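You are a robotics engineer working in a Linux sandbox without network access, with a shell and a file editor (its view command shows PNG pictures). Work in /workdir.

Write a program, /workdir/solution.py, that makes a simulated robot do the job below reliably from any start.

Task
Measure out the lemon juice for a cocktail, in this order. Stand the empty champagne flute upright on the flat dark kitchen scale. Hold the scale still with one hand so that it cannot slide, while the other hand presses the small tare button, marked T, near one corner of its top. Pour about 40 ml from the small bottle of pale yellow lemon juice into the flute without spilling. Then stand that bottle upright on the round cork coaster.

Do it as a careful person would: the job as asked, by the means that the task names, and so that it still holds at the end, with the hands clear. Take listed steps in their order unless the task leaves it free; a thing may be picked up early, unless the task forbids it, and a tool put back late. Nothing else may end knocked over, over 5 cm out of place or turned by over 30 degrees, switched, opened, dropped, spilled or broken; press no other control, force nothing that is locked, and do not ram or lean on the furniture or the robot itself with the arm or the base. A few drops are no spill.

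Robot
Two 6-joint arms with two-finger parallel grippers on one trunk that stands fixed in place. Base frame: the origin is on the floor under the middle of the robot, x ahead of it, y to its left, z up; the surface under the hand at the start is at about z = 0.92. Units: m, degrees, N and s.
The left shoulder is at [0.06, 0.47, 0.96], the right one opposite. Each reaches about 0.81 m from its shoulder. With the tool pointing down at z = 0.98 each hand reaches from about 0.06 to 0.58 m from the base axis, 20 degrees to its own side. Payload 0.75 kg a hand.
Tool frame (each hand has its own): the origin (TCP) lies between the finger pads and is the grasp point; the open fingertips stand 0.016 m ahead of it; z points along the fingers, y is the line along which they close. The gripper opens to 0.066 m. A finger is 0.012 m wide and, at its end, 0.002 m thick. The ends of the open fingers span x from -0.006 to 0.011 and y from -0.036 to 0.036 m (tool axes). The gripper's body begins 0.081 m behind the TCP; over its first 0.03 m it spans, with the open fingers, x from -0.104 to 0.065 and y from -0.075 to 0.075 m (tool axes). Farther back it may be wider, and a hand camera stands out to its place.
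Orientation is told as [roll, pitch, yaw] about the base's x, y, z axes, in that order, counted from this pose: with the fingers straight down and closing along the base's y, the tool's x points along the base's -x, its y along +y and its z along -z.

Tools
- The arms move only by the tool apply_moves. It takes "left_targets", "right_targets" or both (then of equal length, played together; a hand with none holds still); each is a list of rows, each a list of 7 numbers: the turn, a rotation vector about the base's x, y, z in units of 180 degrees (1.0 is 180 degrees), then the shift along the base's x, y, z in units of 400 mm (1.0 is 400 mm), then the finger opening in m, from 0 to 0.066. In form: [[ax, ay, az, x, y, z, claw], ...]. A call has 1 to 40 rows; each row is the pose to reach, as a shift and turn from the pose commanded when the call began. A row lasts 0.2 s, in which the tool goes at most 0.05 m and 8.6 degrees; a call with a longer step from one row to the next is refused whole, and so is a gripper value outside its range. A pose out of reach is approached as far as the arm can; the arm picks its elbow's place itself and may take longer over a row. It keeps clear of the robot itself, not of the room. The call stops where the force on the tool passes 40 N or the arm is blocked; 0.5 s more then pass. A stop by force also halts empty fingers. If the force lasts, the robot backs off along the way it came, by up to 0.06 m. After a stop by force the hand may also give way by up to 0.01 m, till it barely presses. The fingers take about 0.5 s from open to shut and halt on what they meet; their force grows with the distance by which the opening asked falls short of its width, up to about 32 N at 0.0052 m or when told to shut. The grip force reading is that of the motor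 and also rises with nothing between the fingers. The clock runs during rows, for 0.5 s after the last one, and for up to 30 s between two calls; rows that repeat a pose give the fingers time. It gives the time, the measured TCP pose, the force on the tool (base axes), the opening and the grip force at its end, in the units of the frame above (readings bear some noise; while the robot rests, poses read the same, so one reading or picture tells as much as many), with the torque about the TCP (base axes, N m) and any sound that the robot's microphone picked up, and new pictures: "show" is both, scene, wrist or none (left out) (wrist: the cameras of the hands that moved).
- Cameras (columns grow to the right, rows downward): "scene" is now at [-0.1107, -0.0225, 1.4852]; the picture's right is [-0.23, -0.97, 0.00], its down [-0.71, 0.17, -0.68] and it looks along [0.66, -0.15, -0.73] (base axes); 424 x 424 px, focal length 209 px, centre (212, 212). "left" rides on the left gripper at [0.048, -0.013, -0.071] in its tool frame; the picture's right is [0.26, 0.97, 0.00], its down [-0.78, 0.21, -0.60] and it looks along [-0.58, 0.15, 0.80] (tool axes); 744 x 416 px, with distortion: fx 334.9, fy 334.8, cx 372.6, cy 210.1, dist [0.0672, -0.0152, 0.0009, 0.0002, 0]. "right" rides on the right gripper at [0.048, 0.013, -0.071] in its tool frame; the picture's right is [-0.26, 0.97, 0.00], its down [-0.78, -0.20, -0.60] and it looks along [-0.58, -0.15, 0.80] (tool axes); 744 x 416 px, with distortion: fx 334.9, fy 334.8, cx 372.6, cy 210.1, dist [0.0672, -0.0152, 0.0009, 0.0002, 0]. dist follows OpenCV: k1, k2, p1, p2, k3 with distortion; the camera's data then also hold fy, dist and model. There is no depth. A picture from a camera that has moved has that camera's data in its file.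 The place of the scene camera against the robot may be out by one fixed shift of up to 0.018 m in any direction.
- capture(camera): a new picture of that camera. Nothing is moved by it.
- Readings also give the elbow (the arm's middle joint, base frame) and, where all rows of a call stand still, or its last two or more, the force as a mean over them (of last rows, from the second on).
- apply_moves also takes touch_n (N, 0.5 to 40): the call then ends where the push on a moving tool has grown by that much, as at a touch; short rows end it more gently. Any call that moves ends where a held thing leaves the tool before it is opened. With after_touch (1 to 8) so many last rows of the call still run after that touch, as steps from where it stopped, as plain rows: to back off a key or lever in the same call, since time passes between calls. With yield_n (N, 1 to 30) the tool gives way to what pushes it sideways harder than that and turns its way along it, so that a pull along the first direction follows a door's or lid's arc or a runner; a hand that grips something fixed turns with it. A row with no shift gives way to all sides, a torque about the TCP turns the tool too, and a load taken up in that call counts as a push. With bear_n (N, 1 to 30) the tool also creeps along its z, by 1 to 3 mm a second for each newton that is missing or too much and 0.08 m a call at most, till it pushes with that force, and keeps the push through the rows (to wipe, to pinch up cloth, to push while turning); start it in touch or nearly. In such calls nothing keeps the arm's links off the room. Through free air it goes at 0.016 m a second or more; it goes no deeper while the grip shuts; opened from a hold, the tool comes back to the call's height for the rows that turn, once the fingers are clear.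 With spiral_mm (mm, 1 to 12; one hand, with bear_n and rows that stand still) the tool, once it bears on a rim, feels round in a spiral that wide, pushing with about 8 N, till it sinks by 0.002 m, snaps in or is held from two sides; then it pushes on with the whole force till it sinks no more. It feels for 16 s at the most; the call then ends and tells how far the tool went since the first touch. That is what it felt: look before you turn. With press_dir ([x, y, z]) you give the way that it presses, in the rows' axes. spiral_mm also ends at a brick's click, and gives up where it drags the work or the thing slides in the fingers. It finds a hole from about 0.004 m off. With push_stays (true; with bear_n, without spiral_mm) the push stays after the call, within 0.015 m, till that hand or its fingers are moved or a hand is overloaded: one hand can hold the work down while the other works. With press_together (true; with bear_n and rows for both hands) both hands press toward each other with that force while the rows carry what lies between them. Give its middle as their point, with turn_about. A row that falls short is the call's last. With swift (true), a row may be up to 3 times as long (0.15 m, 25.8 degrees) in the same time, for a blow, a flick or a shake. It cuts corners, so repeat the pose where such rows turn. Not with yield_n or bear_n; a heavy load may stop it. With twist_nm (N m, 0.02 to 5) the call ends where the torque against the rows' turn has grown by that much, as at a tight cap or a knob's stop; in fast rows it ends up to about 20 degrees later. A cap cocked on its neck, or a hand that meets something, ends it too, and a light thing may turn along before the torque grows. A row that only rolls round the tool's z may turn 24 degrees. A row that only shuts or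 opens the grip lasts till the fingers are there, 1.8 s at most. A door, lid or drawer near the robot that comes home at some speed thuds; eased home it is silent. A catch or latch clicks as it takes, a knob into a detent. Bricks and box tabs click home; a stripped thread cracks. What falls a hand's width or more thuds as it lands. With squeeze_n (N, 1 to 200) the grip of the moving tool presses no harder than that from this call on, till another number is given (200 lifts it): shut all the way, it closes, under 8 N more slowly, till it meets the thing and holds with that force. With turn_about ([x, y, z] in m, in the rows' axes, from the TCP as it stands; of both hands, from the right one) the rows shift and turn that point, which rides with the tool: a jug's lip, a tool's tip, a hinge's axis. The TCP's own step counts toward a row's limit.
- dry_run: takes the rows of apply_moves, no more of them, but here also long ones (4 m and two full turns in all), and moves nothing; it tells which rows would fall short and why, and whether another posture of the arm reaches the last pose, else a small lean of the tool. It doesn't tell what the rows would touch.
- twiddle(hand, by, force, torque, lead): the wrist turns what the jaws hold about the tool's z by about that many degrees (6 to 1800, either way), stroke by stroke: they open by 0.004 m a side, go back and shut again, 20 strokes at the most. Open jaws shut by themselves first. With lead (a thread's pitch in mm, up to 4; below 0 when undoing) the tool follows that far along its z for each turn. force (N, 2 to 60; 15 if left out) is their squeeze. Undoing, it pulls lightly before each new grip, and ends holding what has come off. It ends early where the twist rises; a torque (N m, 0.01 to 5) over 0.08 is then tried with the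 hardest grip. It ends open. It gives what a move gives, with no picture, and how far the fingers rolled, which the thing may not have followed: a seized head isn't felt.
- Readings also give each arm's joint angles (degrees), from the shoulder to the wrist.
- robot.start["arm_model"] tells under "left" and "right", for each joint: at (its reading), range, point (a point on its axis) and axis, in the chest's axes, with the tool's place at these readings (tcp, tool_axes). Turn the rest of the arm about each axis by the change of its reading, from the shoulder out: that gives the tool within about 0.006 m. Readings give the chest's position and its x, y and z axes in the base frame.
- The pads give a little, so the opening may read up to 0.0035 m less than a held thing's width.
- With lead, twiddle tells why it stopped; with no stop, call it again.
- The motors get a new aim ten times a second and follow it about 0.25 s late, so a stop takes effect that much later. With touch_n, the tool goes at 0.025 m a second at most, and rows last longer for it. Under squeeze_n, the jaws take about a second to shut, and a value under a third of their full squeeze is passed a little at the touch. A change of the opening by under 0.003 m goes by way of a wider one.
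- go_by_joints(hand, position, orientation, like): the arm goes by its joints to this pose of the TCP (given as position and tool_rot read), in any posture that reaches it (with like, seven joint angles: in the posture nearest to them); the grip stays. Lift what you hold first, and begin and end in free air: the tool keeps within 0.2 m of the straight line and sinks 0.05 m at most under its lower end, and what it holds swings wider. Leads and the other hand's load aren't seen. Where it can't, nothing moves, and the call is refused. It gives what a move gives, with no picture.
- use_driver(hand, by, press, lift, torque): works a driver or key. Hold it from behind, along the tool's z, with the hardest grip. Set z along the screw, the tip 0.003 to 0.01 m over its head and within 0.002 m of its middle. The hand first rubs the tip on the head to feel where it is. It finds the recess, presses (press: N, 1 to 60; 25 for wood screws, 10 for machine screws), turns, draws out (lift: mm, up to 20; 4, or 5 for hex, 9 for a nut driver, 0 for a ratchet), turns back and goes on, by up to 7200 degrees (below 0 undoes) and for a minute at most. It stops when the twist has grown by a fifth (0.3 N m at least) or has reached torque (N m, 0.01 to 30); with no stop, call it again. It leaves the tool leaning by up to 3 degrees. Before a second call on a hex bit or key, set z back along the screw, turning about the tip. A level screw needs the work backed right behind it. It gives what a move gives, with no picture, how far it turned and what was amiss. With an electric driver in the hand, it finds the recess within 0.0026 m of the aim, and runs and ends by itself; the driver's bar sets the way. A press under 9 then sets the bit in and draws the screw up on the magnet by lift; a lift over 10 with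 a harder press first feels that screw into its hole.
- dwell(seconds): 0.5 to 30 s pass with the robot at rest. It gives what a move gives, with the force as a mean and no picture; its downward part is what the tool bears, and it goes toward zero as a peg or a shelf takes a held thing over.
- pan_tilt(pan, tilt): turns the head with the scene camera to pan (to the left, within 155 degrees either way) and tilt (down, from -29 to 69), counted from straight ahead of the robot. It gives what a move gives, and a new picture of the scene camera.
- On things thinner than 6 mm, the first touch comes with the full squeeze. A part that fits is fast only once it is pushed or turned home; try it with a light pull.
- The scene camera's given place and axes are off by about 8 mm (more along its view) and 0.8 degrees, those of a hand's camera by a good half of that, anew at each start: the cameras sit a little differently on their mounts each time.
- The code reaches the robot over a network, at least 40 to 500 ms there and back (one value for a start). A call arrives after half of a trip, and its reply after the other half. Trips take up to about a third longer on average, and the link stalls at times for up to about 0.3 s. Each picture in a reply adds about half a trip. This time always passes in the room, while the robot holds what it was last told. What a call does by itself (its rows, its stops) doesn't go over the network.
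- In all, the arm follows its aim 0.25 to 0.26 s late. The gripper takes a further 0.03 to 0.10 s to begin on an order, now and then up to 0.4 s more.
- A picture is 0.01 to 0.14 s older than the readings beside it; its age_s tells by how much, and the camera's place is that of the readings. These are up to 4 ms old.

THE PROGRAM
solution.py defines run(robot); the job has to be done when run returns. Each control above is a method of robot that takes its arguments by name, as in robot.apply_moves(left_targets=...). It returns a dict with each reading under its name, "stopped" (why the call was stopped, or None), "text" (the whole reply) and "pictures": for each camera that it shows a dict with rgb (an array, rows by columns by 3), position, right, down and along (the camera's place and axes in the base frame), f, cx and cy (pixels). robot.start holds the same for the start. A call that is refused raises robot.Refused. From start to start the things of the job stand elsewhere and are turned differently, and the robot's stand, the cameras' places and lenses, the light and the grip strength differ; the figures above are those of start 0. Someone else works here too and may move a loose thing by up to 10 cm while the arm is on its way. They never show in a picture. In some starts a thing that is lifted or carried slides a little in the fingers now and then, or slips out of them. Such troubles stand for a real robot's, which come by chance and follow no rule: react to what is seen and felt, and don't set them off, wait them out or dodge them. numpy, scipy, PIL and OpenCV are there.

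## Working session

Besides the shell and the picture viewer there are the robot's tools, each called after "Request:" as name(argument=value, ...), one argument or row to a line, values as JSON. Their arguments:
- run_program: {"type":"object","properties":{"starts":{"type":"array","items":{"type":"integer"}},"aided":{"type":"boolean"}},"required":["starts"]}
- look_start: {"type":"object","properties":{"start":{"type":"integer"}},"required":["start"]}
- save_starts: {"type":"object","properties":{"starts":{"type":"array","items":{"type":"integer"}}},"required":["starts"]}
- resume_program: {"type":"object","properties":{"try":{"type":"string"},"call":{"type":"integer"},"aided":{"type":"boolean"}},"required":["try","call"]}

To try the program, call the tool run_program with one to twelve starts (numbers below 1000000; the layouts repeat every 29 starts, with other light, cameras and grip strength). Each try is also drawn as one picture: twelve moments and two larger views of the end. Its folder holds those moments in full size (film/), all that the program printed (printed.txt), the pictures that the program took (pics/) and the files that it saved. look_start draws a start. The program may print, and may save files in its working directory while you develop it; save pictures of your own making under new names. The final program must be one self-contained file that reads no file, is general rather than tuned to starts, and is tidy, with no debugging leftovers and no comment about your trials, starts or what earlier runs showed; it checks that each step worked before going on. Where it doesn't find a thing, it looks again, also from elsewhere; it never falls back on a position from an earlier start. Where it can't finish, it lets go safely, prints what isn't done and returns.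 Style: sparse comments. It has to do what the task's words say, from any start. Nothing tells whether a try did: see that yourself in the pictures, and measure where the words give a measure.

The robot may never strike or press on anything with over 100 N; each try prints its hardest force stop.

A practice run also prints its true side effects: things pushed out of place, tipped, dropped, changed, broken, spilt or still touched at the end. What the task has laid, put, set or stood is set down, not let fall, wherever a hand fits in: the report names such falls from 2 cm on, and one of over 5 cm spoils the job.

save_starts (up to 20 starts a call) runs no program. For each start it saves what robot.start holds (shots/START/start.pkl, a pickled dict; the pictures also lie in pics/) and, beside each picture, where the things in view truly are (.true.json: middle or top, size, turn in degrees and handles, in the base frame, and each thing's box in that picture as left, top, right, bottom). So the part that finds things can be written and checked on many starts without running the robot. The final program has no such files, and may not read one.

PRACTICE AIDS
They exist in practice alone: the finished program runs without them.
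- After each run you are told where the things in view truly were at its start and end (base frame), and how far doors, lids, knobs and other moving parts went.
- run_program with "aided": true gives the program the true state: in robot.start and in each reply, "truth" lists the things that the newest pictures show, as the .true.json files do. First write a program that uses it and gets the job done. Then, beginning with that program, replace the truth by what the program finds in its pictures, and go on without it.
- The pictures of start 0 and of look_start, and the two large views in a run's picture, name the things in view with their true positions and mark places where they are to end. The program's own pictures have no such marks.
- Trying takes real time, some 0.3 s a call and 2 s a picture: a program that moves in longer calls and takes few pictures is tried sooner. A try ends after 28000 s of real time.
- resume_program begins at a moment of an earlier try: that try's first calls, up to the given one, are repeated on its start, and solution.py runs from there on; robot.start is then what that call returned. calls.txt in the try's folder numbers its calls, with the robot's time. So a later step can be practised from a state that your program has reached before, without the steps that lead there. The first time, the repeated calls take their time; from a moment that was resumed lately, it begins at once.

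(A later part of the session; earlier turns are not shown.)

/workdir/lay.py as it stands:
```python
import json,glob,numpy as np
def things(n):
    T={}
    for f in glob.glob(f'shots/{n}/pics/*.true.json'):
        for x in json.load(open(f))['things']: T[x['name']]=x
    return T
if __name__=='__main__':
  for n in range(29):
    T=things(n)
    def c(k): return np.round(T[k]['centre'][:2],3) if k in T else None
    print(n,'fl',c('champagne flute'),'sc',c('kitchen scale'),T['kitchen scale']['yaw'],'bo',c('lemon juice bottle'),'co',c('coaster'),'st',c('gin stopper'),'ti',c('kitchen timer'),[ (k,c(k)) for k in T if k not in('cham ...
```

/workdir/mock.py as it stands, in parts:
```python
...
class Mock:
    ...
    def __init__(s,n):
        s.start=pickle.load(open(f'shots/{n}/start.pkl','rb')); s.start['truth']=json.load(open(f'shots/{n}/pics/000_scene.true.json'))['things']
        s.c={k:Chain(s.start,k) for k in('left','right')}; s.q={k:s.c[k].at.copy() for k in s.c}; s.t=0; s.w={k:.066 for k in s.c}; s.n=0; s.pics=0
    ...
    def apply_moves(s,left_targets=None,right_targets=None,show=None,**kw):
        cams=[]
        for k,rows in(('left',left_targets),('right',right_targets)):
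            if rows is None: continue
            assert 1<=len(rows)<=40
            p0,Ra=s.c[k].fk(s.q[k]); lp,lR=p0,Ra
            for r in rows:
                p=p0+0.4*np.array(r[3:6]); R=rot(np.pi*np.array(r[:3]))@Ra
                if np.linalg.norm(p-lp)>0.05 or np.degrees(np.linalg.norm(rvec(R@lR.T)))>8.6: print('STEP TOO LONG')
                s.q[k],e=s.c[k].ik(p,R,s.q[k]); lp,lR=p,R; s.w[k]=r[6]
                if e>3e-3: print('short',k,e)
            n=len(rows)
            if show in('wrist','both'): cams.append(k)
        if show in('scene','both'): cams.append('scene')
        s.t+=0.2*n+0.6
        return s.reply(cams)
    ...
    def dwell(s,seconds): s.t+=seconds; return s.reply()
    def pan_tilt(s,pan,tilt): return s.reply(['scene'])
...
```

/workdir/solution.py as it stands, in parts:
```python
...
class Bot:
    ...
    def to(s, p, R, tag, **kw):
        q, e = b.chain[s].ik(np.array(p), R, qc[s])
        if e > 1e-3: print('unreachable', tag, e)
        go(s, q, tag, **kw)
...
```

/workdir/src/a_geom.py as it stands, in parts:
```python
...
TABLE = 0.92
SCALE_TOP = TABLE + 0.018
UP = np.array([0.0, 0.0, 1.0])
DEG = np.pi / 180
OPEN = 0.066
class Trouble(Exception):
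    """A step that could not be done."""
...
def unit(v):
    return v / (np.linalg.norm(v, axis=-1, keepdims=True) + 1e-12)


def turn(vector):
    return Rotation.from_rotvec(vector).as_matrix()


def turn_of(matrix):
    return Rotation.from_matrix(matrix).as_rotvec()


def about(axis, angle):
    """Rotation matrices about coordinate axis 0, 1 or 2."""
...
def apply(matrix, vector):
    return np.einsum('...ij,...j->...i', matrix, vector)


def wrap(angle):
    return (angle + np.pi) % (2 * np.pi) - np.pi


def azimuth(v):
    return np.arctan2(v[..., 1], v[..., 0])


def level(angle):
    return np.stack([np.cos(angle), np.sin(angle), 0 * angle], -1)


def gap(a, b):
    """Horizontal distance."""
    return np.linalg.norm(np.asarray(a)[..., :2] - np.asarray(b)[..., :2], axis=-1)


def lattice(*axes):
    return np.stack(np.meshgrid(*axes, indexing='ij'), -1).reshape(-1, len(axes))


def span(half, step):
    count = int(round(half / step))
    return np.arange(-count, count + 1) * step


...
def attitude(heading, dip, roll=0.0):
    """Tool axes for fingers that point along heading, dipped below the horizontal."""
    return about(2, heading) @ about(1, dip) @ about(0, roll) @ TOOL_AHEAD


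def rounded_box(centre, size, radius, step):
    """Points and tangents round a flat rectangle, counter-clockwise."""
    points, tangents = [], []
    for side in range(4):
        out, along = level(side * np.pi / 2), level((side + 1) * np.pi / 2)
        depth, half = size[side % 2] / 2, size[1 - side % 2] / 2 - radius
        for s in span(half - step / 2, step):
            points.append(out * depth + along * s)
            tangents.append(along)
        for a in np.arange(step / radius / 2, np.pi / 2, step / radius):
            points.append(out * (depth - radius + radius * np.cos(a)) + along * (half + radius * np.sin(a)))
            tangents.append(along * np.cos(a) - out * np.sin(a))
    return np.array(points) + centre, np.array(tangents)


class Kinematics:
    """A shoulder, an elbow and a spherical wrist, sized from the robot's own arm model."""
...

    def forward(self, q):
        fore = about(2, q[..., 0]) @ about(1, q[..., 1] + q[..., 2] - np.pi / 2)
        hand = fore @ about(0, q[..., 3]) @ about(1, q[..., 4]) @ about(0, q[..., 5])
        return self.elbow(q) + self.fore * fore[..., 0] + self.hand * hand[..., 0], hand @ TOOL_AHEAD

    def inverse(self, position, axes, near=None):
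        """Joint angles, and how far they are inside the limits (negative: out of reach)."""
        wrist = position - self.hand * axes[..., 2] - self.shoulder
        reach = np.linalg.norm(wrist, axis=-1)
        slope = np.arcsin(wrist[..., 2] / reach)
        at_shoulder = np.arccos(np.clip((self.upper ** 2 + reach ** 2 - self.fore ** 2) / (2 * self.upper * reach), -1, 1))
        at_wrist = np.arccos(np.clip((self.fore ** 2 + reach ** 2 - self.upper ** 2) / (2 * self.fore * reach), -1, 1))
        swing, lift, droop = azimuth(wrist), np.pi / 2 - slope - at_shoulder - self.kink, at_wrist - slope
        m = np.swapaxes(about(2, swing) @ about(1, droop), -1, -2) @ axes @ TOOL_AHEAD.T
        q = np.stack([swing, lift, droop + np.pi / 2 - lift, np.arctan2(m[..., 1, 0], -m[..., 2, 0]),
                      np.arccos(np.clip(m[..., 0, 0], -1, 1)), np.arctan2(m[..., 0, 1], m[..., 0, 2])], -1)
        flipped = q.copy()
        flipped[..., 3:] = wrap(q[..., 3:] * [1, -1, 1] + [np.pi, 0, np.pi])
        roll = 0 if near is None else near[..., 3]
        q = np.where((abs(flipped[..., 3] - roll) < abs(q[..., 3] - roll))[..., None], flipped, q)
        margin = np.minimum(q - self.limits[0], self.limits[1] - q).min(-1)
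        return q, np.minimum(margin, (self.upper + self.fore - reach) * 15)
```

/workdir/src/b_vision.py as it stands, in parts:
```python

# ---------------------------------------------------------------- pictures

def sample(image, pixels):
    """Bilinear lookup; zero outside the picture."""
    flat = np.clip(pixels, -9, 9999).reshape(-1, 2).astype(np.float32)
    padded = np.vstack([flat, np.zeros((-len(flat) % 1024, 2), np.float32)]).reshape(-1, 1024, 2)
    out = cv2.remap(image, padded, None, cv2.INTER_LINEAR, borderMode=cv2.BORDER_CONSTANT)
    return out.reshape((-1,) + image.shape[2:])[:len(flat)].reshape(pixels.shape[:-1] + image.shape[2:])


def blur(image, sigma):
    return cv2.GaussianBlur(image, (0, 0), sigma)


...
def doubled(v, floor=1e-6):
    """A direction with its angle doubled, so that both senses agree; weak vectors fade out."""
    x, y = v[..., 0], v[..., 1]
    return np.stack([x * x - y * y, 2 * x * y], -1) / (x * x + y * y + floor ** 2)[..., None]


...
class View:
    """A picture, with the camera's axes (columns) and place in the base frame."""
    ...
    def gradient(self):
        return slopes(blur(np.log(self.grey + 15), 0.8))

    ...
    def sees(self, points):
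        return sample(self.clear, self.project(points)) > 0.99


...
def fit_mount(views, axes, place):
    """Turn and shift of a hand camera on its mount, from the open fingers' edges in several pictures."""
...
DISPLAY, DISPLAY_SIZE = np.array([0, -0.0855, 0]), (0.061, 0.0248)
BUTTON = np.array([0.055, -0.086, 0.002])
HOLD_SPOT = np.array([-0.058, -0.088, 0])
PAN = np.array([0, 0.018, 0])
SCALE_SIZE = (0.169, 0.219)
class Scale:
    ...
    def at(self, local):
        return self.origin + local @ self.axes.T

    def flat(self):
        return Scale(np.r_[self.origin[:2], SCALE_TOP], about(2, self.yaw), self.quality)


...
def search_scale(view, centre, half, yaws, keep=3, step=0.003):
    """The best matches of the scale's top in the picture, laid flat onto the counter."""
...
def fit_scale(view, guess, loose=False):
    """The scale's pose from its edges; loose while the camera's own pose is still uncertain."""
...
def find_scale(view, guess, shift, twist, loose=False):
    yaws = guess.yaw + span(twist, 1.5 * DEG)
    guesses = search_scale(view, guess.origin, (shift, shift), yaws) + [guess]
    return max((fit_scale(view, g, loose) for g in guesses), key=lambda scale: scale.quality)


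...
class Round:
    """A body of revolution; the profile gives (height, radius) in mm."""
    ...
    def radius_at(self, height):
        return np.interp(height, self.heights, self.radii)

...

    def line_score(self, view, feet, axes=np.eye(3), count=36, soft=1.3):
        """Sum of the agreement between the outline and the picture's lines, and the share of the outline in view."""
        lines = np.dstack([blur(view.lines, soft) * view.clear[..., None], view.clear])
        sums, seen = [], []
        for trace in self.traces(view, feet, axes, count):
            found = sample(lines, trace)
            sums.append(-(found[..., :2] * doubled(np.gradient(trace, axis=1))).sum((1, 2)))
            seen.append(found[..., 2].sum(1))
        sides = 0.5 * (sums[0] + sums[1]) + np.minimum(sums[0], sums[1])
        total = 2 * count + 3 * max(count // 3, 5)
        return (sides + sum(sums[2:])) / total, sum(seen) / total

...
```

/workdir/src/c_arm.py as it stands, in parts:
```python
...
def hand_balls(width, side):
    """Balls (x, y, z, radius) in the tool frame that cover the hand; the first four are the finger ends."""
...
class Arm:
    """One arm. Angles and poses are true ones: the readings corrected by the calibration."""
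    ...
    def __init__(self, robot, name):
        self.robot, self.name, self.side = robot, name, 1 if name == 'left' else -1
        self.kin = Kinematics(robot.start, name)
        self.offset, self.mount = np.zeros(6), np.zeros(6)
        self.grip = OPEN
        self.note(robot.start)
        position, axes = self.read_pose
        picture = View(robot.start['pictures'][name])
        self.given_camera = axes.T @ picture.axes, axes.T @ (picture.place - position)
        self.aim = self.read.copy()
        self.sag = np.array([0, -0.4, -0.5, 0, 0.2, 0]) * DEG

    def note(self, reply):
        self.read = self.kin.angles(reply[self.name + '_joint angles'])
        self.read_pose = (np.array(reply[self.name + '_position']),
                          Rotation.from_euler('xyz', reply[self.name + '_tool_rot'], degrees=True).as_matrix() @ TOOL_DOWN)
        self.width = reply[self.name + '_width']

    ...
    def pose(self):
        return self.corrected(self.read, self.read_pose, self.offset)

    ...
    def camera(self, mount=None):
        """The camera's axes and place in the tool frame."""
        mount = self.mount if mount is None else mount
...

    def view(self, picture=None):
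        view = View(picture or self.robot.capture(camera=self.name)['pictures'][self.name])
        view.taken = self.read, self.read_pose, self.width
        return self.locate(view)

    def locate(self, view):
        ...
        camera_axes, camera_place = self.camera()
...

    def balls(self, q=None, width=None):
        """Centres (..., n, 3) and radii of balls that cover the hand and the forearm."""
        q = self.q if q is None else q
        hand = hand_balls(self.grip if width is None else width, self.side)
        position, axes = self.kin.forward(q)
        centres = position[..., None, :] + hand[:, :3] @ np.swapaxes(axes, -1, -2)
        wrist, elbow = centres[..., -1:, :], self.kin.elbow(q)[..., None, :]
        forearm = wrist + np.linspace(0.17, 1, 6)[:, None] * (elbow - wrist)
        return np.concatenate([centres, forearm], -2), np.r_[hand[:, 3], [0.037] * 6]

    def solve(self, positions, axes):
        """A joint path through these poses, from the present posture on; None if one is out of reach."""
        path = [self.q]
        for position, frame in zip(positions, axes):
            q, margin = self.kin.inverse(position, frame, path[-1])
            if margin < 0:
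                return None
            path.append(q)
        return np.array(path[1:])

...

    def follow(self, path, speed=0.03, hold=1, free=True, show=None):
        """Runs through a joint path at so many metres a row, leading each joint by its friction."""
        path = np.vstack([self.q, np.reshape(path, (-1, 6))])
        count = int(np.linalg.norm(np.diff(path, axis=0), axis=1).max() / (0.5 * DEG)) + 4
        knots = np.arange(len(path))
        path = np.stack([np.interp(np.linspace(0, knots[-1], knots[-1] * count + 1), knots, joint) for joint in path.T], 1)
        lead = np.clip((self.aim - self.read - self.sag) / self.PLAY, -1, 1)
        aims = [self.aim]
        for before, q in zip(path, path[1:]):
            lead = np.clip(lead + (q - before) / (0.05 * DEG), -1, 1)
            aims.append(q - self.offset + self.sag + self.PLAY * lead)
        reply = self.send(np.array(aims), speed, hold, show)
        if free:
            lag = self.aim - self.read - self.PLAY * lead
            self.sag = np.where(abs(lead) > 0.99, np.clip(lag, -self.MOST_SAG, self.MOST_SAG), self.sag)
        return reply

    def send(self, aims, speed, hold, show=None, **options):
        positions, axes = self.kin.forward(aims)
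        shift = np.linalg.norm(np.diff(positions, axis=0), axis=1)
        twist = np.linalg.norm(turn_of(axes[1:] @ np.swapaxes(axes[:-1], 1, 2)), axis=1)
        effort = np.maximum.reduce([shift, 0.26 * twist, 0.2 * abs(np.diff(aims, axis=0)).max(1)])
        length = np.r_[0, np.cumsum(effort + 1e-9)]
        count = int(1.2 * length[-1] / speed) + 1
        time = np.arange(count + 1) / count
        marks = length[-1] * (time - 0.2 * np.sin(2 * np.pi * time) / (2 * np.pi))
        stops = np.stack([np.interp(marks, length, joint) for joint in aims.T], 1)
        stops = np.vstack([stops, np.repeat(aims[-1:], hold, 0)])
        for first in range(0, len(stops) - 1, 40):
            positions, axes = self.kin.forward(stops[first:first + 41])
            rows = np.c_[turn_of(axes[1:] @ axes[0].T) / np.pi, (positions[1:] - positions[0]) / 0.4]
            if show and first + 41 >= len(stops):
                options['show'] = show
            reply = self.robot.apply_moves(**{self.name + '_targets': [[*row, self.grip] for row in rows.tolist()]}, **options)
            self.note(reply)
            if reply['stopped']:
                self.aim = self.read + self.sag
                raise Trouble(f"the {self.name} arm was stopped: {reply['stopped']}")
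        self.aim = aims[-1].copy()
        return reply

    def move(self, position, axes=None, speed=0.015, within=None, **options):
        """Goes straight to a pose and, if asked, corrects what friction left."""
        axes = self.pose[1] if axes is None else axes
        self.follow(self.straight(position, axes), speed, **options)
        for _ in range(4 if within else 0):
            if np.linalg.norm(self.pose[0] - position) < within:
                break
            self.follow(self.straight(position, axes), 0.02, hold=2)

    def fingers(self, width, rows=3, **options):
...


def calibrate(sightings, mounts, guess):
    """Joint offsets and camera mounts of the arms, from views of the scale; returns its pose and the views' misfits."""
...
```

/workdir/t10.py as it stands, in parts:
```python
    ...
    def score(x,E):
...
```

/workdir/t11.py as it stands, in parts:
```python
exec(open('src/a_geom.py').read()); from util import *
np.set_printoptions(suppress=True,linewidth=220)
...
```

View /workdir/v/a.png

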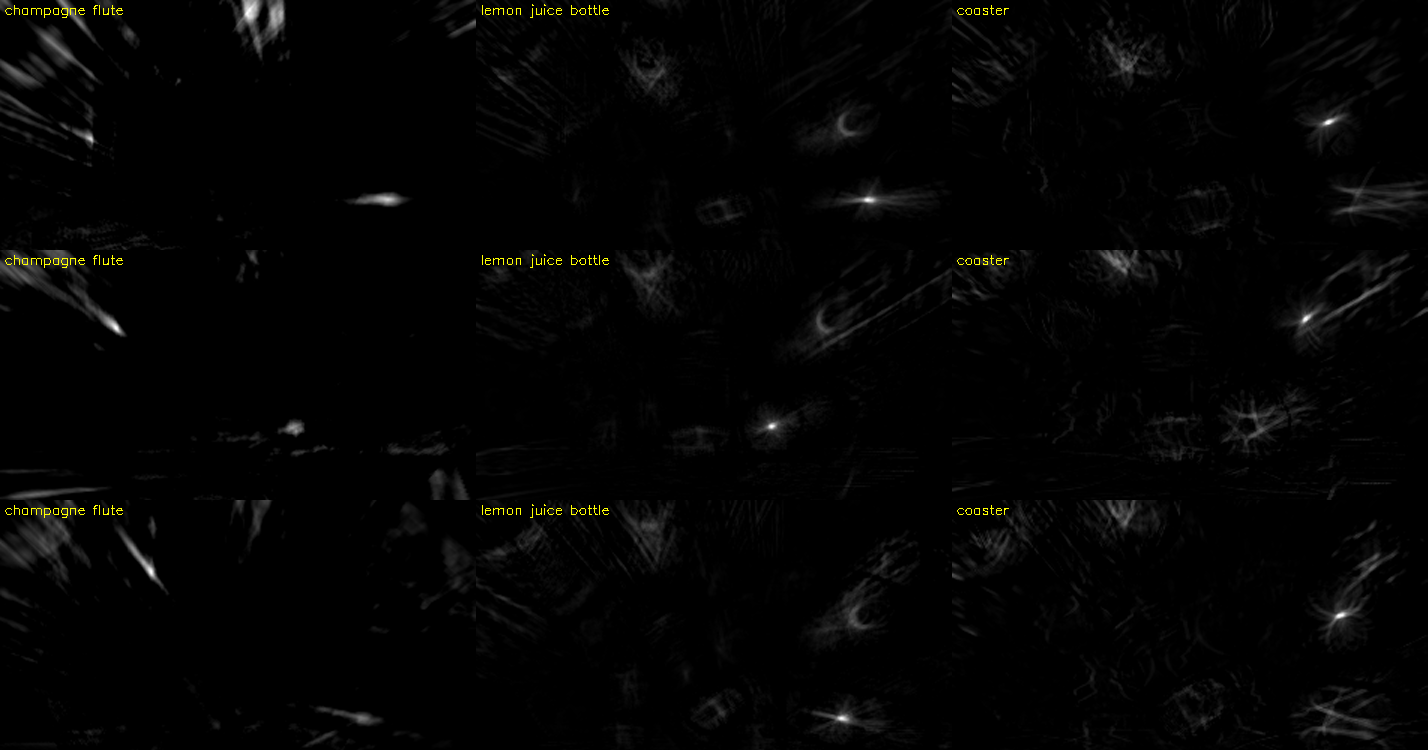

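```bash
cd /workdir && python3 - <<'E'
import re
s=open('src/b_vision.py').read()
i=s.index("    def line_score(self, view, feet, axes=np.eye(3), count=36")
s=s[:i]+'''    def line_score(self, view, feet, fine, axes=np.eye(3)):
        """How well the picture's lines follow the outline, and the share of the outline in view."""
        count = 36 if fine else 18
        lines = np.dstack([blur(view.lines, 1.3 if fine else 2.0) * view.clear[..., None], view.clear])
        sums, seen = [], []
        for trace in self.traces(view, feet, axes, count):
            found = sample(lines, trace)
            sums.append(-(found[..., :2] * doubled(np.gradient(trace, axis=1))).sum((1, 2)))
            seen.append(found[..., 2].sum(1))
        sides = 0.5 * (sums[0] + sums[1]) + np.minimum(sums[0], sums[1])
        return (sides + sum(sums[2:])) / (3 * count), sum(seen) / (3 * count)

    def pale_score(self, view, feet, fine):
        """How much paler it is just inside the outline than just outside, and the share of the outline in view."""
        image = np.dstack([view.pale, view.clear])
        scores, seen = [], []
        for margin in (0.001, 0.002, 0.004) if fine else (0.004,):
            traces = (self.traces(view, feet, np.eye(3), 6, grow) for grow in (-margin, margin))
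            inside, outside = (sample(image, np.concatenate(t[:3] + t[4:], 1)) for t in traces)
            seen.append(inside[..., 1] * outside[..., 1])
            scores.append((inside[..., 0] - outside[..., 0]) * seen[-1])
        return np.mean(scores, (0, 2)), np.mean(seen, (0, 2))


FLUTE = Round([(0, 17.5), (7, 21.5), (25, 25.2), (45, 26.3), (80, 25.3), (143, 21.5)])
BOTTLE = Round([(0, 28), (3, 30.2), (64, 30.2), (70, 28.5), (83, 19), (93, 10), (113, 9.8), (115, 13), (118, 13)])
JUICE = Round([(0, 27), (5, 29.3), (58, 29.3)])
COASTER = Round([(0, 50), (6, 50)])
COUNTER = lattice(np.arange(0.27, 0.82, 0.0035), np.arange(-0.55, 0.55, 0.0035), [TABLE])


class Thing:
    """A round thing: where its foot is, and what the pictures so far say for each place on the counter."""

    def __init__(self, name, body, score, enough):
        self.name, self.body, self.score, self.enough = name, body, score, enough
        self.foot = None
        self.forget()

    def forget(self):
        self.votes = np.zeros((2, len(COUNTER)))

    def vote(self, view):
        shown = view.sees(COUNTER + self.body.height / 3 * UP)
        if shown.any():
            self.votes[:, shown] += self.score(view, COUNTER[shown], False)

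    def likeliest(self, allowed):
        merit = self.votes[0] / (self.votes[1] + 0.7) - ~allowed
        return COUNTER[merit.argmax()]

    def match(self, views, near, half):
        """The place near the given one that suits the views best, and each view's score for it."""
        for reach, step, fine in ((half, 0.002, False), (0.004, 0.0005, True)):
            feet = near + lattice(span(reach, step), span(reach, step), [0])
            scores, seen = np.moveaxis([self.score(view, feet, fine) for view in views], 1, 0)
            best = (scores.sum(0) / (seen.sum(0) + 0.3)).argmax()
            near = feet[best]
        return near, scores[:, best] / np.maximum(seen[:, best], 0.5)

    def distance(self, points):
        offset = points - self.foot
        return np.hypot(np.maximum(gap(offset, [0, 0]) - self.body.radius, 0), np.maximum(offset[..., 2] - self.body.height, 0))
'''
open('src/b_vision.py','w').write(s)

s=open('src/a_geom.py').read()
s=s.replace('''def rounded_box(''','''def blend(keys, count):
    """Poses (position, axes) from each key pose to the next, the first one included."""
    yield keys[0]
    for (position, axes), (goal, goal_axes) in zip(keys, keys[1:]):
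        twist = turn_of(goal_axes @ np.swapaxes(axes, -1, -2))
        for share in np.arange(1, count + 1) / count:
            yield position + share * (goal - position), turn(share * twist) @ axes


def short_of(value, wish):
    """A cost that rises from nothing at the wish to one at zero."""
    return np.maximum(1 - value / wish, 0) ** 2


def rounded_box(''')
s=s.replace("        wrist = position - self.hand * axes[..., 2] - self.shoulder\n","        wrist = self.wrist(position, axes)\n")
s=s.replace("    def forward(self, q):","    def wrist(self, position, axes):\n        return position - self.hand * axes[..., 2] - self.shoulder\n\n    def forward(self, q):")
open('src/a_geom.py','w').write(s)

s=open('src/c_arm.py').read()
s=s.replace("        self.grip = OPEN\n","        self.grip = OPEN\n        self.held = self.held_foot = self.held_axes = None\n")
s=s.replace('''        """Centres (..., n, 3) and radii of balls that cover the hand and the forearm."""
        q = self.q if q is None else q
        hand = hand_balls(self.grip if width is None else width, self.side)
''','''        """Centres (..., n, 3) and radii of balls that cover the hand and the forearm."""
        q = self.q if q is None else q
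        hand = hand_balls(self.width if width is None else width, self.side)
''')
i=s.index("    def solve(self"); j=s.index("    def follow(self")
s=s[:i]+'''    def load_balls(self, q):
        body = self.held.body
        heights = np.linspace(0.02, body.height - 0.01, 6)
        position, axes = self.kin.forward(q)
        local = self.held_foot + heights[:, None] * self.held_axes[:, 2]
        return position[..., None, :] + local @ np.swapaxes(axes, -1, -2), body.radius_at(heights)

    def straight(self, *keys):
        """The joint path that takes the tool straight from pose to pose."""
        path, keys = [self.q], [self.pose, *keys]
        for a, b in zip(keys, keys[1:]):
            count = int(max(np.linalg.norm(b[0] - a[0]) / 0.01, np.linalg.norm(turn_of(b[1] @ a[1].T)) / (3 * DEG))) + 1
            for position, axes in list(blend([a, b], count))[1:]:
                q, margin = self.kin.inverse(position, axes, path[-1])
                if margin < 0:
                    raise Trouble(f'the {self.name} arm cannot reach far enough')
                path.append(q)
        return np.array(path[1:])

'''+s[j:]
s=s.replace("self.follow(self.straight(position, axes), speed, **options)","self.follow(self.straight((position, axes)), speed, **options)")
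s=s.replace("self.follow(self.straight(position, axes), 0.02, hold=2)","self.follow(self.straight((position, axes)), 0.02, hold=2)")
s=s.replace("free=True, show=None):","free=True):").replace("speed, hold, show)","speed, hold)").replace("def send(self, aims, speed, hold, show=None, **options):","def send(self, aims, speed, hold, **options):")
s=s.replace('''            if show and first + 41 >= len(stops):
                options['show'] = show
''','')
s=s.replace("        reply = self.send(np.array(aims), speed, hold)\n","        self.send(np.array(aims), speed, hold)\n").replace("self.sag)\n        return reply\n","self.sag)\n").replace("        self.aim = aims[-1].copy()\n        return reply\n","        self.aim = aims[-1].copy()\n")
s=s.replace("def view(self, picture=None):\n        view = View(picture or self.robot","def view(self):\n        view = View(self.robot")
open('src/c_arm.py','w').write(s)
E
cat > src/e_plan.py <<'E'


# ---------------------------------------------------------------- finding the way

class Bar:
    """Both arms and what is known of the counter."""

    def __init__(self, robot):
        self.robot = robot
        self.left, self.right = self.arms = Arm(robot, 'left'), Arm(robot, 'right')
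        self.flute = Thing('flute', FLUTE, FLUTE.line_score, 0.2)
        self.bottle = Thing('bottle', BOTTLE, JUICE.pale_score, 0.35)
        self.coaster = Thing('coaster', COASTER, COASTER.pale_score, 0.3)
        self.scale = None
        self.head = None

    def room(self, arm, q, width=None, touch=None):
        """Least distance from the arm and its load to anything, apart from what it is meant to touch."""
        other = self.left if arm is self.right else self.right
        centres, radii = arm.balls(q, width)
        lost = any(thing.foot is None for thing in (self.flute, self.bottle))
        above = centres[..., 2] - radii - TABLE - (FLUTE.height + 0.005 if lost else 0.02)
        gaps = [above[..., 8 if touch == 'scale' else 0:].min(-1)]
        if arm.held:
            load, sizes = arm.load_balls(q)
            centres, radii = np.concatenate([centres, load], -2), np.r_[radii, sizes]
        for thing in (self.flute, self.bottle):
            if thing.foot is not None and thing not in (touch, arm.held, other.held):
                gaps.append((thing.distance(centres) - radii).min(-1))
        for theirs, sizes in [other.balls()] + ([other.load_balls(other.q)] if other.held else []):
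            gaps.append((np.linalg.norm(centres[..., None, :] - theirs, axis=-1) - radii[:, None] - sizes).min((-1, -2)) - 0.01)
        return np.min(gaps, 0)

    def choose(self, arm, keys, cost, here=False, **options):
        """The best of many ways through key poses: within reach, clear of things and with the wrist bent."""
        keys = [(np.broadcast_to(position, (len(cost), 3)), np.broadcast_to(axes, (len(cost), 3, 3)))
                for position, axes in [arm.pose] * here + keys]
        q, costs, fine = arm.q if here else None, [], True
        for step, (position, axes) in enumerate(blend(keys, 6)):
            before, (q, margin) = q, arm.kin.inverse(position, axes, q)
            if step or not here:
                room, folded = self.room(arm, q, **options), gap(arm.kin.wrist(position, axes), [0, 0])
                fine &= (margin > 0.04) & (room > 0.002) & (folded > 0.08)
                costs.append(6 * short_of(margin, 0.35) + 12 * short_of(room, 0.05) + 25 * short_of(folded, 0.25)
                             + 10 * short_of(abs(q[:, 4]), 25 * DEG) + (8 * (q - before)[:, 3] ** 2 if step else 0))
        if not fine.any():
            raise Trouble(f'the {arm.name} arm finds no free way')
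        return np.where(fine, cost + np.max(costs, 0), np.inf).argmin()

    def travel(self, arm, goal):
        """Takes an empty hand to these joint angles, by a way that keeps well off everything."""
        def stops(q):
            position, axes = arm.kin.forward(q)
            back = -level(azimuth(axes[:, 2] - 0.01 * axes[:, 0]))
            shifts = [lift * UP + away * back for lift, away in ((0, 0.07), (0.06, 0.03), (0.12, 0.05), (0.18, 0.1))]
            raised, margin = arm.kin.inverse(position + shifts, np.array([axes] * 4), q)
            return [q, *raised[margin > 0.1]]

        shares = np.linspace(0, 1, 14)[:, None]
        routes = [[arm.q, a, middle, b, goal] for a, b in product(stops(arm.q), stops(goal)) for middle in ((a + b) / 2, arm.kin.home)]
        paths = np.array([np.vstack([a + shares * (b - a) for a, b in zip(route, route[1:])]) for route in routes])
        room = np.array([self.room(arm, path) for path in paths])
        steps = np.linalg.norm(np.diff(arm.kin.forward(paths)[0], axis=1), axis=2)
        fine = room.min(1) > min(0.01, room[0, 0] - 0.003, room[0, -1] - 0.003)
        if not fine.any():
            raise Trouble(f'the {arm.name} arm finds no free way')
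        cost = (steps * (1 + 25 * short_of(room[:, 1:], 0.06))).sum(1)
        arm.follow(routes[np.where(fine, cost, np.inf).argmin()][1:], 0.04, hold=2)

    def reach(self, arm, position, axes):
        self.travel(arm, arm.kin.inverse(position, axes)[0])

    def park(self, arm):
        if abs(arm.q - arm.kin.home).max() > 10 * DEG:
            self.travel(arm, arm.kin.home)

    def look(self, arm, target, distance, dip, swing=0, roll=0, sight=26):
        """A picture of the target from about this distance, dip and swing off the line from the shoulder (degrees)."""
        change = lattice(span(60, 10), span(40, 8), np.arange(0, 0.8, 0.1))
        axes = attitude(azimuth(target - arm.kin.shoulder) + (swing + change[:, 0]) * DEG, (dip + change[:, 1]) * DEG, roll * DEG)
        line = unit(np.array([-np.sin(sight * DEG), 0.12 * arm.side, np.cos(sight * DEG)]))
        positions = target - apply(axes, arm.camera()[1] + distance * np.exp(change[:, 2:]) * line)
        best = self.choose(arm, [(positions, axes)], ((change / [18, 12, 0.2]) ** 2).sum(1))
        self.reach(arm, positions[best], axes[best])
        return arm.view()

    def overview(self, pan=0, tilt=45):
        return View(self.robot.pan_tilt(pan=pan, tilt=tilt)['pictures']['scene'])

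    # ------------------------------------------------------------ finding things

    def survey(self):
        """Finds the scale and calibrates both arms on it; the same pictures hint at the other things."""
        stances = [(0.3, 72, 0, 0), (0.34, 56, -25, -20), (0.28, 88, -22, 20), (0.38, 46, 0, 0),
                   (0.33, 60, 25, 20), (0.27, 88, 22, -20), (0.3, 70, 0, 0)]
        for pan, tilt in ((0, 45), (-15, 40), (15, 50)):
            guess = search_scale(self.overview(pan, tilt), (0.48, 0), (0.25, 0.4), np.arange(0, 360, 4) * DEG)[0]
            if guess.quality < 0.3:
                continue
            sightings, mounts = [], {}
            for arm in self.arms:
                views = [self.look(arm, guess.origin, *stance, sight=18) for stance in stances]
                self.park(arm)
                mounts[arm] = fit_mount(views, *arm.given_camera)
                arm.mount = mounts[arm][0]
                sightings += [(arm, view, find_scale(arm.locate(view), guess, 0.06, 9 * DEG, loose=True)) for view in views]
            scale, misfit = calibrate(sightings, mounts, guess)
            sightings = [(arm, view, fit_scale(arm.locate(view), scale, loose=True)) for arm, view, _ in sightings]
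            self.scale, misfit = calibrate(sightings, mounts, scale)
            good = (misfit < 8) & (np.array([seen.quality for *_, seen in sightings]) > 0.5)
            note('survey', self.scale.origin, self.scale.yaw / DEG, misfit, [seen.quality for *_, seen in sightings], [(a.offset / DEG, a.mount * 1000) for a in self.arms])
            if good.reshape(2, -1).sum(1).min() >= 5:
                for (arm, view, _), thing in product(sightings[::2], (self.flute, self.bottle, self.coaster)):
                    thing.vote(arm.locate(view))
                return
        raise Trouble('the scale was not found')

    def free_places(self, thing):
        """Where on the counter the thing could stand."""
        local = abs((COUNTER - self.scale.origin) @ self.scale.axes)[:, :2]
        free = (local > np.array(SCALE_SIZE) / 2 + 0.01).any(1)
        for other in (self.flute, self.bottle, self.coaster):
            if other is not thing and other.foot is not None and all(arm.held is not other for arm in self.arms):
                free &= gap(COUNTER, other.foot) > other.body.radius + thing.body.radius - 0.01
        return free

    def seek(self, arm, thing):
        """Looks for a thing till two pictures from different sides agree on it."""
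        sweep = [np.array([0.56, y * arm.side, TABLE + 0.04]) for y in (0.3, 0.1, 0.45, -0.1)]
        if thing.foot is not None:
            sweep.insert(0, thing.foot + 0.04 * UP)
        allowed = self.free_places(thing) & (gap(COUNTER, arm.kin.shoulder) < 0.8)
        thing.foot = None
        for attempt, spot in enumerate(sweep):
            if attempt or thing is self.flute or not thing.votes.any():
                for swing in (-20, 20):
                    thing.vote(self.look(arm, spot, 0.36, 72, swing, sight=22))
            for _ in range(2):
                views, foot = [], thing.likeliest(allowed)
                for swing in (20, -15):
                    views.append(self.look(arm, foot + thing.body.height / 2 * UP, 0.25, 70, swing))
                    thing.vote(views[-1])
                    foot, scores = thing.match(views, foot, 0.02)
                    note('seek', thing.name, foot, scores)
                    if scores.max() < 0.6 * thing.enough:
                        break
                if len(views) == 2 and scores.mean() > thing.enough and scores.min() > 0.6 * thing.enough:
                    thing.foot = foot
                    return
                allowed &= gap(COUNTER, foot) > 0.02
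        raise Trouble(f'the {thing.name} was not found')

    def track(self, thing, view, half=0.012):
        """Updates a thing's place from a new picture, and tells whether it is still there."""
        foot, (score,) = thing.match([view], thing.foot, half)
        note('track', thing.name, foot, foot - thing.foot, score)
        if score > 0.8 * thing.enough:
            thing.foot = foot
            return True
        thing.forget()
        return False

    def check_scale(self, arm):
        """Measures the scale afresh with this arm's camera."""
        for distance, dip, swing in ((0.25, 68, 0), (0.3, 60, 25), (0.33, 75, -25), (0.38, 55, 0)):
            view = self.look(arm, self.scale.origin, distance, dip, swing, sight=20)
            scale = fit_scale(view, self.scale)
            if scale.quality < 0.65:
                scale = find_scale(view, self.scale, 0.13, 45 * DEG)
            note('scale', arm.name, scale.origin, scale.origin - self.scale.origin, scale.yaw / DEG, scale.quality)
            if scale.quality > 0.55:
                self.scale = scale.flat()
                return view
        raise Trouble('the scale was not found')
E
cat > src/f_job.py <<'E'


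# ---------------------------------------------------------------- the job

FLUTE_GRIP, NECK_GRIP = 0.1, 0.103
FINGER_TIP = np.array([0.007, 0, 0.017])


class Job(Bar):
    def grasp(self, arm, thing, height, dips, squeeze, then):
        """Closes in on a thing under the camera's watch and grips it, in a way that also suits the place it goes to."""
        for _ in range(5):
            if thing.foot is None or not self.track(thing, self.look(arm, thing.foot + thing.body.height / 2 * UP, 0.23, 66)):
                self.seek(arm, thing)
            swing, dip = lattice(span(80 * DEG, 8 * DEG), np.array(dips) * DEG).T
            heading = azimuth(thing.foot - arm.kin.shoulder) + swing
            spare = arm.kin.inverse(then + height * UP, attitude(azimuth(then - arm.kin.shoulder), dip))[1]
            cost = (swing / (30 * DEG)) ** 2 + ((dip - dip[0]) / (12 * DEG)) ** 2 + 20 * short_of(spare, 0.5)

            def stages(heading, dip):
                spot, ahead = thing.foot + height * UP, level(heading)
                return [(spot - 0.1 * ahead + 0.015 * UP, attitude(heading, 52 * DEG)),
                        (spot - 0.055 * ahead, attitude(heading, np.maximum(dip, 35 * DEG))), (spot, attitude(heading, dip))]

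            best = self.choose(arm, stages(heading, dip), cost, touch=thing)
            heading, dip = heading[best], dip[best]
            note('grasp', thing.name, heading / DEG, dip / DEG)
            self.reach(arm, *stages(heading, dip)[0])
            if not self.track(thing, arm.view()):
                continue
            arm.move(*stages(heading, dip)[1], within=0.002)
            if self.track(thing, arm.view()):
                arm.move(*stages(heading, dip)[2], speed=0.01, within=0.0015)
                arm.view()
                arm.fingers(0, rows=8, squeeze_n=squeeze)
                note('grip', arm.width, arm.pose[0] - thing.foot)
                arm.view()
                if abs(arm.width - 2 * thing.body.radius_at(height)) < 0.007:
                    position, axes = arm.pose
                    arm.held, arm.held_axes = thing, axes.T
                    arm.held_foot = axes.T @ (thing.foot - position)
                    arm.held_foot[1] = 0
                    return
                arm.fingers(OPEN)
            arm.move(*stages(heading, dip)[0])
        raise Trouble(f'the {thing.name} could not be gripped')

    @staticmethod
    def holding(arm, foot, heading):
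        """The tool's pose that has the load upright with its foot here."""
        upright = arm.held_axes.T
        axes = about(2, heading - azimuth(upright[:, 2])) @ upright
        return foot - apply(axes, arm.held_foot), axes

    def carry(self, arm, spot):
        """Brings the load upright to just over a spot, no higher than need be."""
        position, axes = arm.pose
        foot = position + axes @ arm.held_foot
        swing, lift, aside = lattice(span(70 * DEG, 10 * DEG), [0.012, 0.06, 0.19], span(0.15, 0.05)).T
        heading, before = azimuth(spot - arm.kin.shoulder) + swing, azimuth(axes[:, 2])
        height = (SCALE_TOP + lift)[:, None] * UP
        inward = level(azimuth(arm.kin.shoulder - (foot + spot) / 2))
        start = foot * [1, 1, 0] + np.maximum(height, foot * UP)
        keys = [self.holding(arm, start, before + 0 * swing),
                self.holding(arm, (foot + spot) / 2 * [1, 1, 0] + aside[:, None] * inward + height, before + wrap(heading - before) / 2),
                self.holding(arm, spot * [1, 1, 0] + height, heading), self.holding(arm, spot + 0.01 * UP + 0 * height, heading)]
        best = self.choose(arm, keys, (swing / (30 * DEG)) ** 2 + 40 * lift + (aside / 0.07) ** 2, here=True)
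        note('carry', swing[best] / DEG, lift[best], aside[best])
        keys = [(position[best], axes[best]) for position, axes in keys]
        arm.move(*keys[0], speed=0.01)
        arm.view()
        arm.follow(arm.straight(*keys[1:]), 0.02)
        arm.move(*keys[-1], within=0.002)

    def set_down(self, arm, floor):
        """Lowers the load till it stands, opens the fingers and draws back."""
        thing = arm.held
        self.lower(arm, arm.pose[0][2] + (arm.pose[1] @ arm.held_foot)[2] - floor + 0.006)
        position, axes = arm.pose
        foot = position + axes @ arm.held_foot
        note('set', foot, floor, arm.width)
        arm.view()
        thing.foot = np.r_[foot[:2], floor]
        self.let_go(arm)

    def lower(self, arm, depth):
        position, axes = arm.pose
        arm.move(position - depth * UP, axes, speed=0.004, hold=2, free=False)

    def let_go(self, arm):
        arm.fingers(arm.width + 0.004, rows=2)
        arm.fingers(OPEN)
        arm.held = None
        position, axes = arm.pose
        arm.move(position - 0.075 * level(azimuth(axes[:, 2])) + 0.015 * UP, axes, speed=0.012)

    def stand_flute(self):
        def spot():
            centre = self.scale.at(PAN)
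            excess = np.clip(gap(centre, self.right.kin.shoulder) - 0.75, 0, 0.025)
            return centre + excess * level(azimuth(self.right.kin.shoulder - centre))

        self.grasp(self.left, self.flute, FLUTE_GRIP, (45, 38, 30, 22), 20, spot())
        self.check_scale(self.right)
        self.park(self.right)
        self.carry(self.left, spot())
        self.set_down(self.left, SCALE_TOP)
        self.track(self.flute, self.left.view())
        self.track(self.flute, self.look(self.left, self.flute.foot + 0.06 * UP, 0.24, 68))

    def hover(self, arm, spot):
        """Brings the shut finger tips to just over a spot on the scale."""
        swing, dip = lattice(span(60 * DEG, 7.5 * DEG), np.arange(45, 76, 5) * DEG).T
        axes = attitude(azimuth(spot - arm.kin.shoulder) + swing, dip)
        positions = spot - apply(axes, FINGER_TIP)
        cost = ((swing + arm.side * 15 * DEG) / (25 * DEG)) ** 2 + ((dip - 60 * DEG) / (10 * DEG)) ** 2
        best = self.choose(arm, [(positions + 0.06 * UP, axes), (positions, axes)], cost, width=0, touch='scale')
        note('hover', arm.name, swing[best] / DEG, dip[best] / DEG)
        self.reach(arm, positions[best] + 0.06 * UP, axes[best])
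        arm.view()
        arm.fingers(0, squeeze_n=10)
        arm.move(positions[best] + 0.008 * UP, axes[best], speed=0.01, within=0.001)

    def tare(self):
        self.check_scale(self.left)
        self.hover(self.left, self.scale.at(HOLD_SPOT))
        self.lower(self.left, 0.028)
        note('hold', self.left.pose[0] + self.left.pose[1] @ FINGER_TIP - self.scale.at(HOLD_SPOT))
        self.left.view()
        self.check_scale(self.right)
        self.hover(self.right, self.scale.at(BUTTON))
        self.lower(self.right, 0.022)
        note('press', self.right.pose[0] + self.right.pose[1] @ FINGER_TIP - self.scale.at(BUTTON))
        self.right.view(); self.left.view(); self.overview()
        for arm in (self.right, self.left):
            arm.move(arm.pose[0] + 0.06 * UP)
            arm.fingers(OPEN)
        self.park(self.left)
        self.check_scale(self.right)
        self.track(self.flute, self.look(self.right, self.flute.foot + 0.06 * UP, 0.24, 68))

    def pouring(self, heading, way, tilt):
        """The tool's pose with the bottle tilted to one side and its lip over the flute, or on its way there."""
        arm = self.right
        upright = self.holding(arm, np.zeros(3), heading)[1]
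        toward = level(heading + way * np.pi / 2)
        tipped = turn(np.cross(UP, toward) * np.asarray(tilt)[..., None])
        lip = apply(tipped, apply(upright, arm.held_foot) + BOTTLE.height * UP + BOTTLE.radii[-1] * toward)
        early = np.clip(1 - tilt / (62 * DEG), 0, 1)
        target = self.flute.foot + (FLUTE.height + 0.014) * UP - 0.005 * toward - early * (0.075 * toward + 0.03 * level(heading))
        return target - lip, tipped @ upright

    def pour(self):
        arm = self.right
        self.grasp(arm, self.bottle, NECK_GRIP, (12, 20, 28), 200, self.coaster.foot)
        self.look(self.left, self.scale.at(DISPLAY), 0.2, 66, sight=22)
        position, axes = arm.pose
        swing, way = lattice(span(60 * DEG, 5 * DEG), [1, -1]).T
        heading = azimuth(self.flute.foot - arm.kin.shoulder) + swing
        keys = [(position + 0.04 * UP, axes)] + [self.pouring(heading, way, tilt * DEG) for tilt in (0, 31, 62, 78, 94)]
        best = self.choose(arm, keys, (swing / (30 * DEG)) ** 2 + 4 * (way < 0), here=True, touch=self.flute)
        heading, way = heading[best], way[best]
        note('pour', swing[best] / DEG, way)
        arm.move(*keys[0], speed=0.01)
        arm.view()
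        arm.move(*self.pouring(heading, way, 0), speed=0.02, within=0.003)
        arm.view(); self.left.view()
        arm.follow(arm.straight(*[self.pouring(heading, way, tilt * DEG) for tilt in range(5, 66, 5)]), 0.02)
        arm.move(*self.pouring(heading, way, 65 * DEG), within=0.0015)
        arm.view(); self.overview()
        for tilt in np.r_[68:76:2, 75:90:1]:
            arm.move(*self.pouring(heading, way, tilt * DEG), speed=0.004)
            note('tilt', tilt, arm.pose[0] - self.pouring(heading, way, tilt * DEG)[0], np.arccos((arm.pose[1] @ arm.held_axes)[2, 2]) / DEG, arm.width)
            self.left.view()
            if tilt % 4 == 0:
                self.robot.dwell(seconds=2); self.left.view(); arm.view()
        arm.follow(arm.straight(*[self.pouring(heading, way, tilt * DEG) for tilt in range(80, -1, -5)]), 0.02)
        self.left.view()
        self.park(self.left)

    def stand_bottle(self):
        arm = self.right
        self.carry(arm, self.coaster.foot + COASTER.height * UP)
        self.set_down(arm, TABLE + COASTER.height)
        self.look(arm, self.bottle.foot + 0.04 * UP, 0.24, 68)
        self.park(arm)


def run(robot):
    job = Job(robot)
    try:
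        job.survey()
        job.seek(job.right, job.bottle)
        job.seek(job.right, job.coaster)
        job.park(job.right)
        job.stand_flute()
        job.tare()
        job.pour()
        job.stand_bottle()
    except Trouble as trouble:
        print('not done:', trouble)
E
cat > src/z_dev.py <<'E'


# ---- development only
import pickle, time, traceback
_LOG = []
_T = [0.0]
def _fmt(x):
    if isinstance(x, (list, tuple)): return '(' + ' '.join(_fmt(v) for v in x) + ')'
    if isinstance(x, np.ndarray): return '[' + ' '.join(_fmt(v) for v in x.ravel()) + ']'
    if isinstance(x, (float, np.floating)): return f'{x:.4f}'.rstrip('0') if abs(x) < 1.5 else f'{x:.1f}'
    return str(x)
def note(*a):
    _LOG.append(('note', _T[0], a))
    with open('notes.txt', 'a') as f: f.write(f'{_T[0]:6.1f} v{sum(e[0] == "view" for e in _LOG) - 1} ' + ' '.join(_fmt(x) for x in a) + '\n')
class _Proxy:
    def __init__(s, r): s._r = r; s.start = r.start; s.Refused = r.Refused; s.n = 0
    def __getattr__(s, name):
        def call(**kw):
            s.n += 1
            if s.n > 1500: raise SystemExit('too many calls')
            out = getattr(s._r, name)(**kw)
            _T[0] = out.get('t', _T[0])
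            _LOG.append(('call', _T[0], (name, {k: v for k, v in kw.items() if 'targets' not in k}, {k: v for k, v in out.items() if k != 'pictures'})))
            if out.get('stopped'): note('STOPPED', out['stopped'])
            for line in out.get('text', '').split('\n'):
                if 'sound' in line.lower() or 'short' in line.lower(): note('TEXT', line[:200])
            return out
        return call
_view0, _over0, _follow0, _run0 = Arm.view, Bar.overview, Arm.follow, run
def _view(self):
    v = _view0(self); _LOG.append(('view', _T[0], (self, v))); return v
def _over(self, *a, **k):
    v = _over0(self, *a, **k); _LOG.append(('view', _T[0], (None, v))); return v
def _follow(self, path, *a, **k):
    _follow0(self, path, *a, **k)
    goal = np.reshape(path, (-1, 6))[-1]
    _LOG.append(('move', _T[0], (self.name, goal, self.q, self.pose[0] - self.kin.forward(goal)[0], self.sag.copy())))
    if k.get('free', True) and abs(goal - self.q).max() > 3 * DEG: note('OFF', self.name, goal / DEG, (self.q - goal) / DEG)
Arm.view, Bar.overview, Arm.follow = _view, _over, _follow
def run(robot):
    import threading, os, signal
    def bark():
        time.sleep(1800); print('WATCHDOG', flush=True); os._exit(3)
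    threading.Thread(target=bark, daemon=True).start()
    open('notes.txt', 'w').close(); _LOG.clear(); t0 = time.time()
    try: _run0(_Proxy(robot))
    except Exception: note(traceback.format_exc()); print(traceback.format_exc()[-600:])
    finally:
        out = []
        for kind, t, x in _LOG:
            if kind == 'view':
                arm, v = x
                if arm: arm.locate(v)
                x = dict(cam=arm.name if arm else 'scene', png=cv2.imencode('.png', v.rgb)[1], focal=v.focal, centre=v.centre, lens=v.lens, axes=v.axes, place=v.place,
                         clear=cv2.imencode('.png', (v.clear > 0).astype(np.uint8))[1], tool=getattr(v, 'tool', None), taken=getattr(v, 'taken', None))
            if kind == 'note': x = tuple(a if isinstance(a, (str, float, int, np.ndarray, np.floating)) else _fmt(a) for a in x)
            out.append((kind, t, x))
        pickle.dump(out, open('log.pkl', 'wb'))
        print('real s', round(time.time() - t0), 'robot s', round(_T[0]), 'views', sum(e[0] == 'view' for e in out))
E
cat > build.sh <<'E'
#!/bin/bash
cd /workdir; cat src/[a-y]_*.py src/z_dev.py > solution.py; python3 -m py_compile solution.py
E
chmod +x build.sh; ./build.sh
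```

```text
(no output)
```

```bash
cd /workdir && cat > mock2.py <<'E'
import sys,pickle,time,numpy as np,glob,os
from lay import things
for f in sorted(glob.glob('src/[a-y]_*.py')): exec(open(f).read())
np.set_printoptions(suppress=True,linewidth=200,precision=3)
NOTES=[]
def note(*a): NOTES.append(a)
class Mock:
    class Refused(Exception): pass
    def __init__(s,n):
        s.start=pickle.load(open(f'shots/{n}/start.pkl','rb'))
        s.k={a:Kinematics(s.start,a) for a in('left','right')}; s.q={a:s.k[a].home.copy() for a in s.k}; s.cmd={a:s.k[a].forward(s.q[a]) for a in s.k}
        s.w={a:.066 for a in s.k}; s.t=0; s.n=0; s.pics=0; s.job=None; s.worst=(1,None); s.jump=0
    def reply(s,cams=()):
        r=dict(s.start); r['t']=s.t; r['stopped']=None; r['pictures']={k:s.start['pictures'][k] for k in cams}; s.n+=1; s.pics+=len(cams)
        for a,k in s.k.items():
            p,R=k.forward(s.q[a]); r[a+'_position']=list(p); r[a+'_tool_rot']=list(Rotation.from_matrix(R@TOOL_DOWN.T).as_euler('xyz',degrees=True))
            r[a+'_joint angles']=list(np.insert(s.q[a]*k.sign/DEG,2,0)); r[a+'_width']=s.w[a]
        return r
    def apply_moves(s,left_targets=None,right_targets=None,**kw):
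        for a,rows in(('left',left_targets),('right',right_targets)):
            if rows is None: continue
            assert 1<=len(rows)<=40
            p0,R0=lp,lR=s.cmd[a]
            for r in rows:
                p=p0+0.4*np.array(r[3:6]); R=turn(np.pi*np.array(r[:3]))@R0
                if np.linalg.norm(p-lp)>0.05 or np.linalg.norm(turn_of(R@lR.T))>8.6*DEG: print('STEP TOO LONG',np.linalg.norm(p-lp),np.linalg.norm(turn_of(R@lR.T))/DEG)
                q,m=s.k[a].inverse(p,R,s.q[a]); s.jump=max(s.jump,abs(q-s.q[a]).max()/DEG); s.q[a]=q; lp,lR=p,R
                if m<0: print('short',a,m,q/DEG)
                w=r[6]
                for th in (s.job.flute,s.job.bottle):
                    if th.foot is not None and gap(p,th.foot)<.01 and p[2]<th.foot[2]+th.body.height: w=max(w,2*th.body.radius_at(p[2]-th.foot[2]))
                arm=getattr(s.job,a)
                if arm.held and r[6]==0: w=s.w[a]
                s.w[a]=w
            s.cmd[a]=lp,lR; s.t+=0.2*len(rows)+.8
        return s.reply()
    def capture(s,camera): return s.reply([camera])
    def dwell(s,seconds): s.t+=seconds; return s.reply()
    def pan_tilt(s,pan,tilt): return s.reply(['scene'])
def go(n,shake=0,seed=0):
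    T=things(n); m=Mock(n); NOTES.clear(); rng=np.random.default_rng(seed+n)
    P={k:np.r_[T[v]['centre'][:2],TABLE] for k,v in dict(flute='champagne flute',bottle='lemon juice bottle',coaster='coaster',scale='kitchen scale').items()}
    sc=Scale(P['scale']+[0,0,.018],about(2,T['kitchen scale']['yaw']*DEG),.9)
    if shake:
        for _ in range(99):
            k=rng.choice(['flute','bottle','coaster']); p=P[k]+shake*level(rng.uniform(0,7))
            if all(gap(p,P[o])>.09 for o in('flute','bottle','coaster') if o!=k) and (abs((p-sc.origin)@sc.axes)[:2]>np.array(SCALE_SIZE)/2+.04).any() and .31<p[0]<.75: P[k]=p; print('  moved',k,p[:2]); break
    g=globals()
    g['search_scale']=lambda *a,**k:[sc]; g['fit_scale']=g['find_scale']=lambda *a,**k:sc
    g['fit_mount']=lambda *a:(np.zeros(6),None); g['calibrate']=lambda s,*a:(sc,np.zeros(len(s)))
    Thing.vote=lambda s,v:None; Thing.likeliest=lambda s,a:P[s.name]
    Thing.match=lambda s,views,near,half,*a:(near,np.ones(len(views)))
    if 'stub' in g: stub(m,P,sc)
    init=Job.__init__
    def keep(s,r): init(s,r); m.job=s
    Job.__init__=keep; t0=time.time()
    try: run(m)
    finally: Job.__init__=init
    print(n,'t',round(m.t),'calls',m.n,'pics',m.pics,'cpu',round(time.time()-t0),'jump',round(m.jump),[(a[0],*[round(float(x),2) for x in a[1:] if not isinstance(x,str)]) for a in NOTES if a[0] in('grasp','carry','hover','pour')])
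if os.path.exists('stub.py'): exec(open('stub.py').read())
if __name__=='__main__':
    for n in (sys.argv[2:] or range(29)): go(int(n),float(sys.argv[1]))
E
timeout 550 python3 mock2.py 0 0 2 24 2>&1 | tail -30
```

```text
0 t 348 calls 235 pics 92 cpu 10 jump 16 [('grasp', -38.99, 45.0), ('carry', 0.0, 0.01, 0.0), ('hover', -15.0, 60.0), ('hover', -7.5, 50.0), ('grasp', -0.84, 20.0), ('pour', 40.0, 1.0), ('carry', 20.0, 0.01, 0.0)]
not done: the right arm finds no free way
2 t 222 calls 146 pics 52 cpu 7 jump 11 [('grasp', -18.18, 45.0), ('carry', 0.0, 0.01, 0.0), ('hover', -15.0, 60.0), ('hover', -22.5, 50.0), ('grasp', 58.16, 20.0)]
24 t 347 calls 227 pics 92 cpu 9 jump 24 [('grasp', -28.78, 45.0), ('carry', 0.0, 0.01, 0.0), ('hover', -15.0, 60.0), ('hover', 15.0, 50.0), ('grasp', -23.67, 20.0), ('pour', 35.0, 1.0), ('carry', 20.0, 0.01, 0.0)]
```

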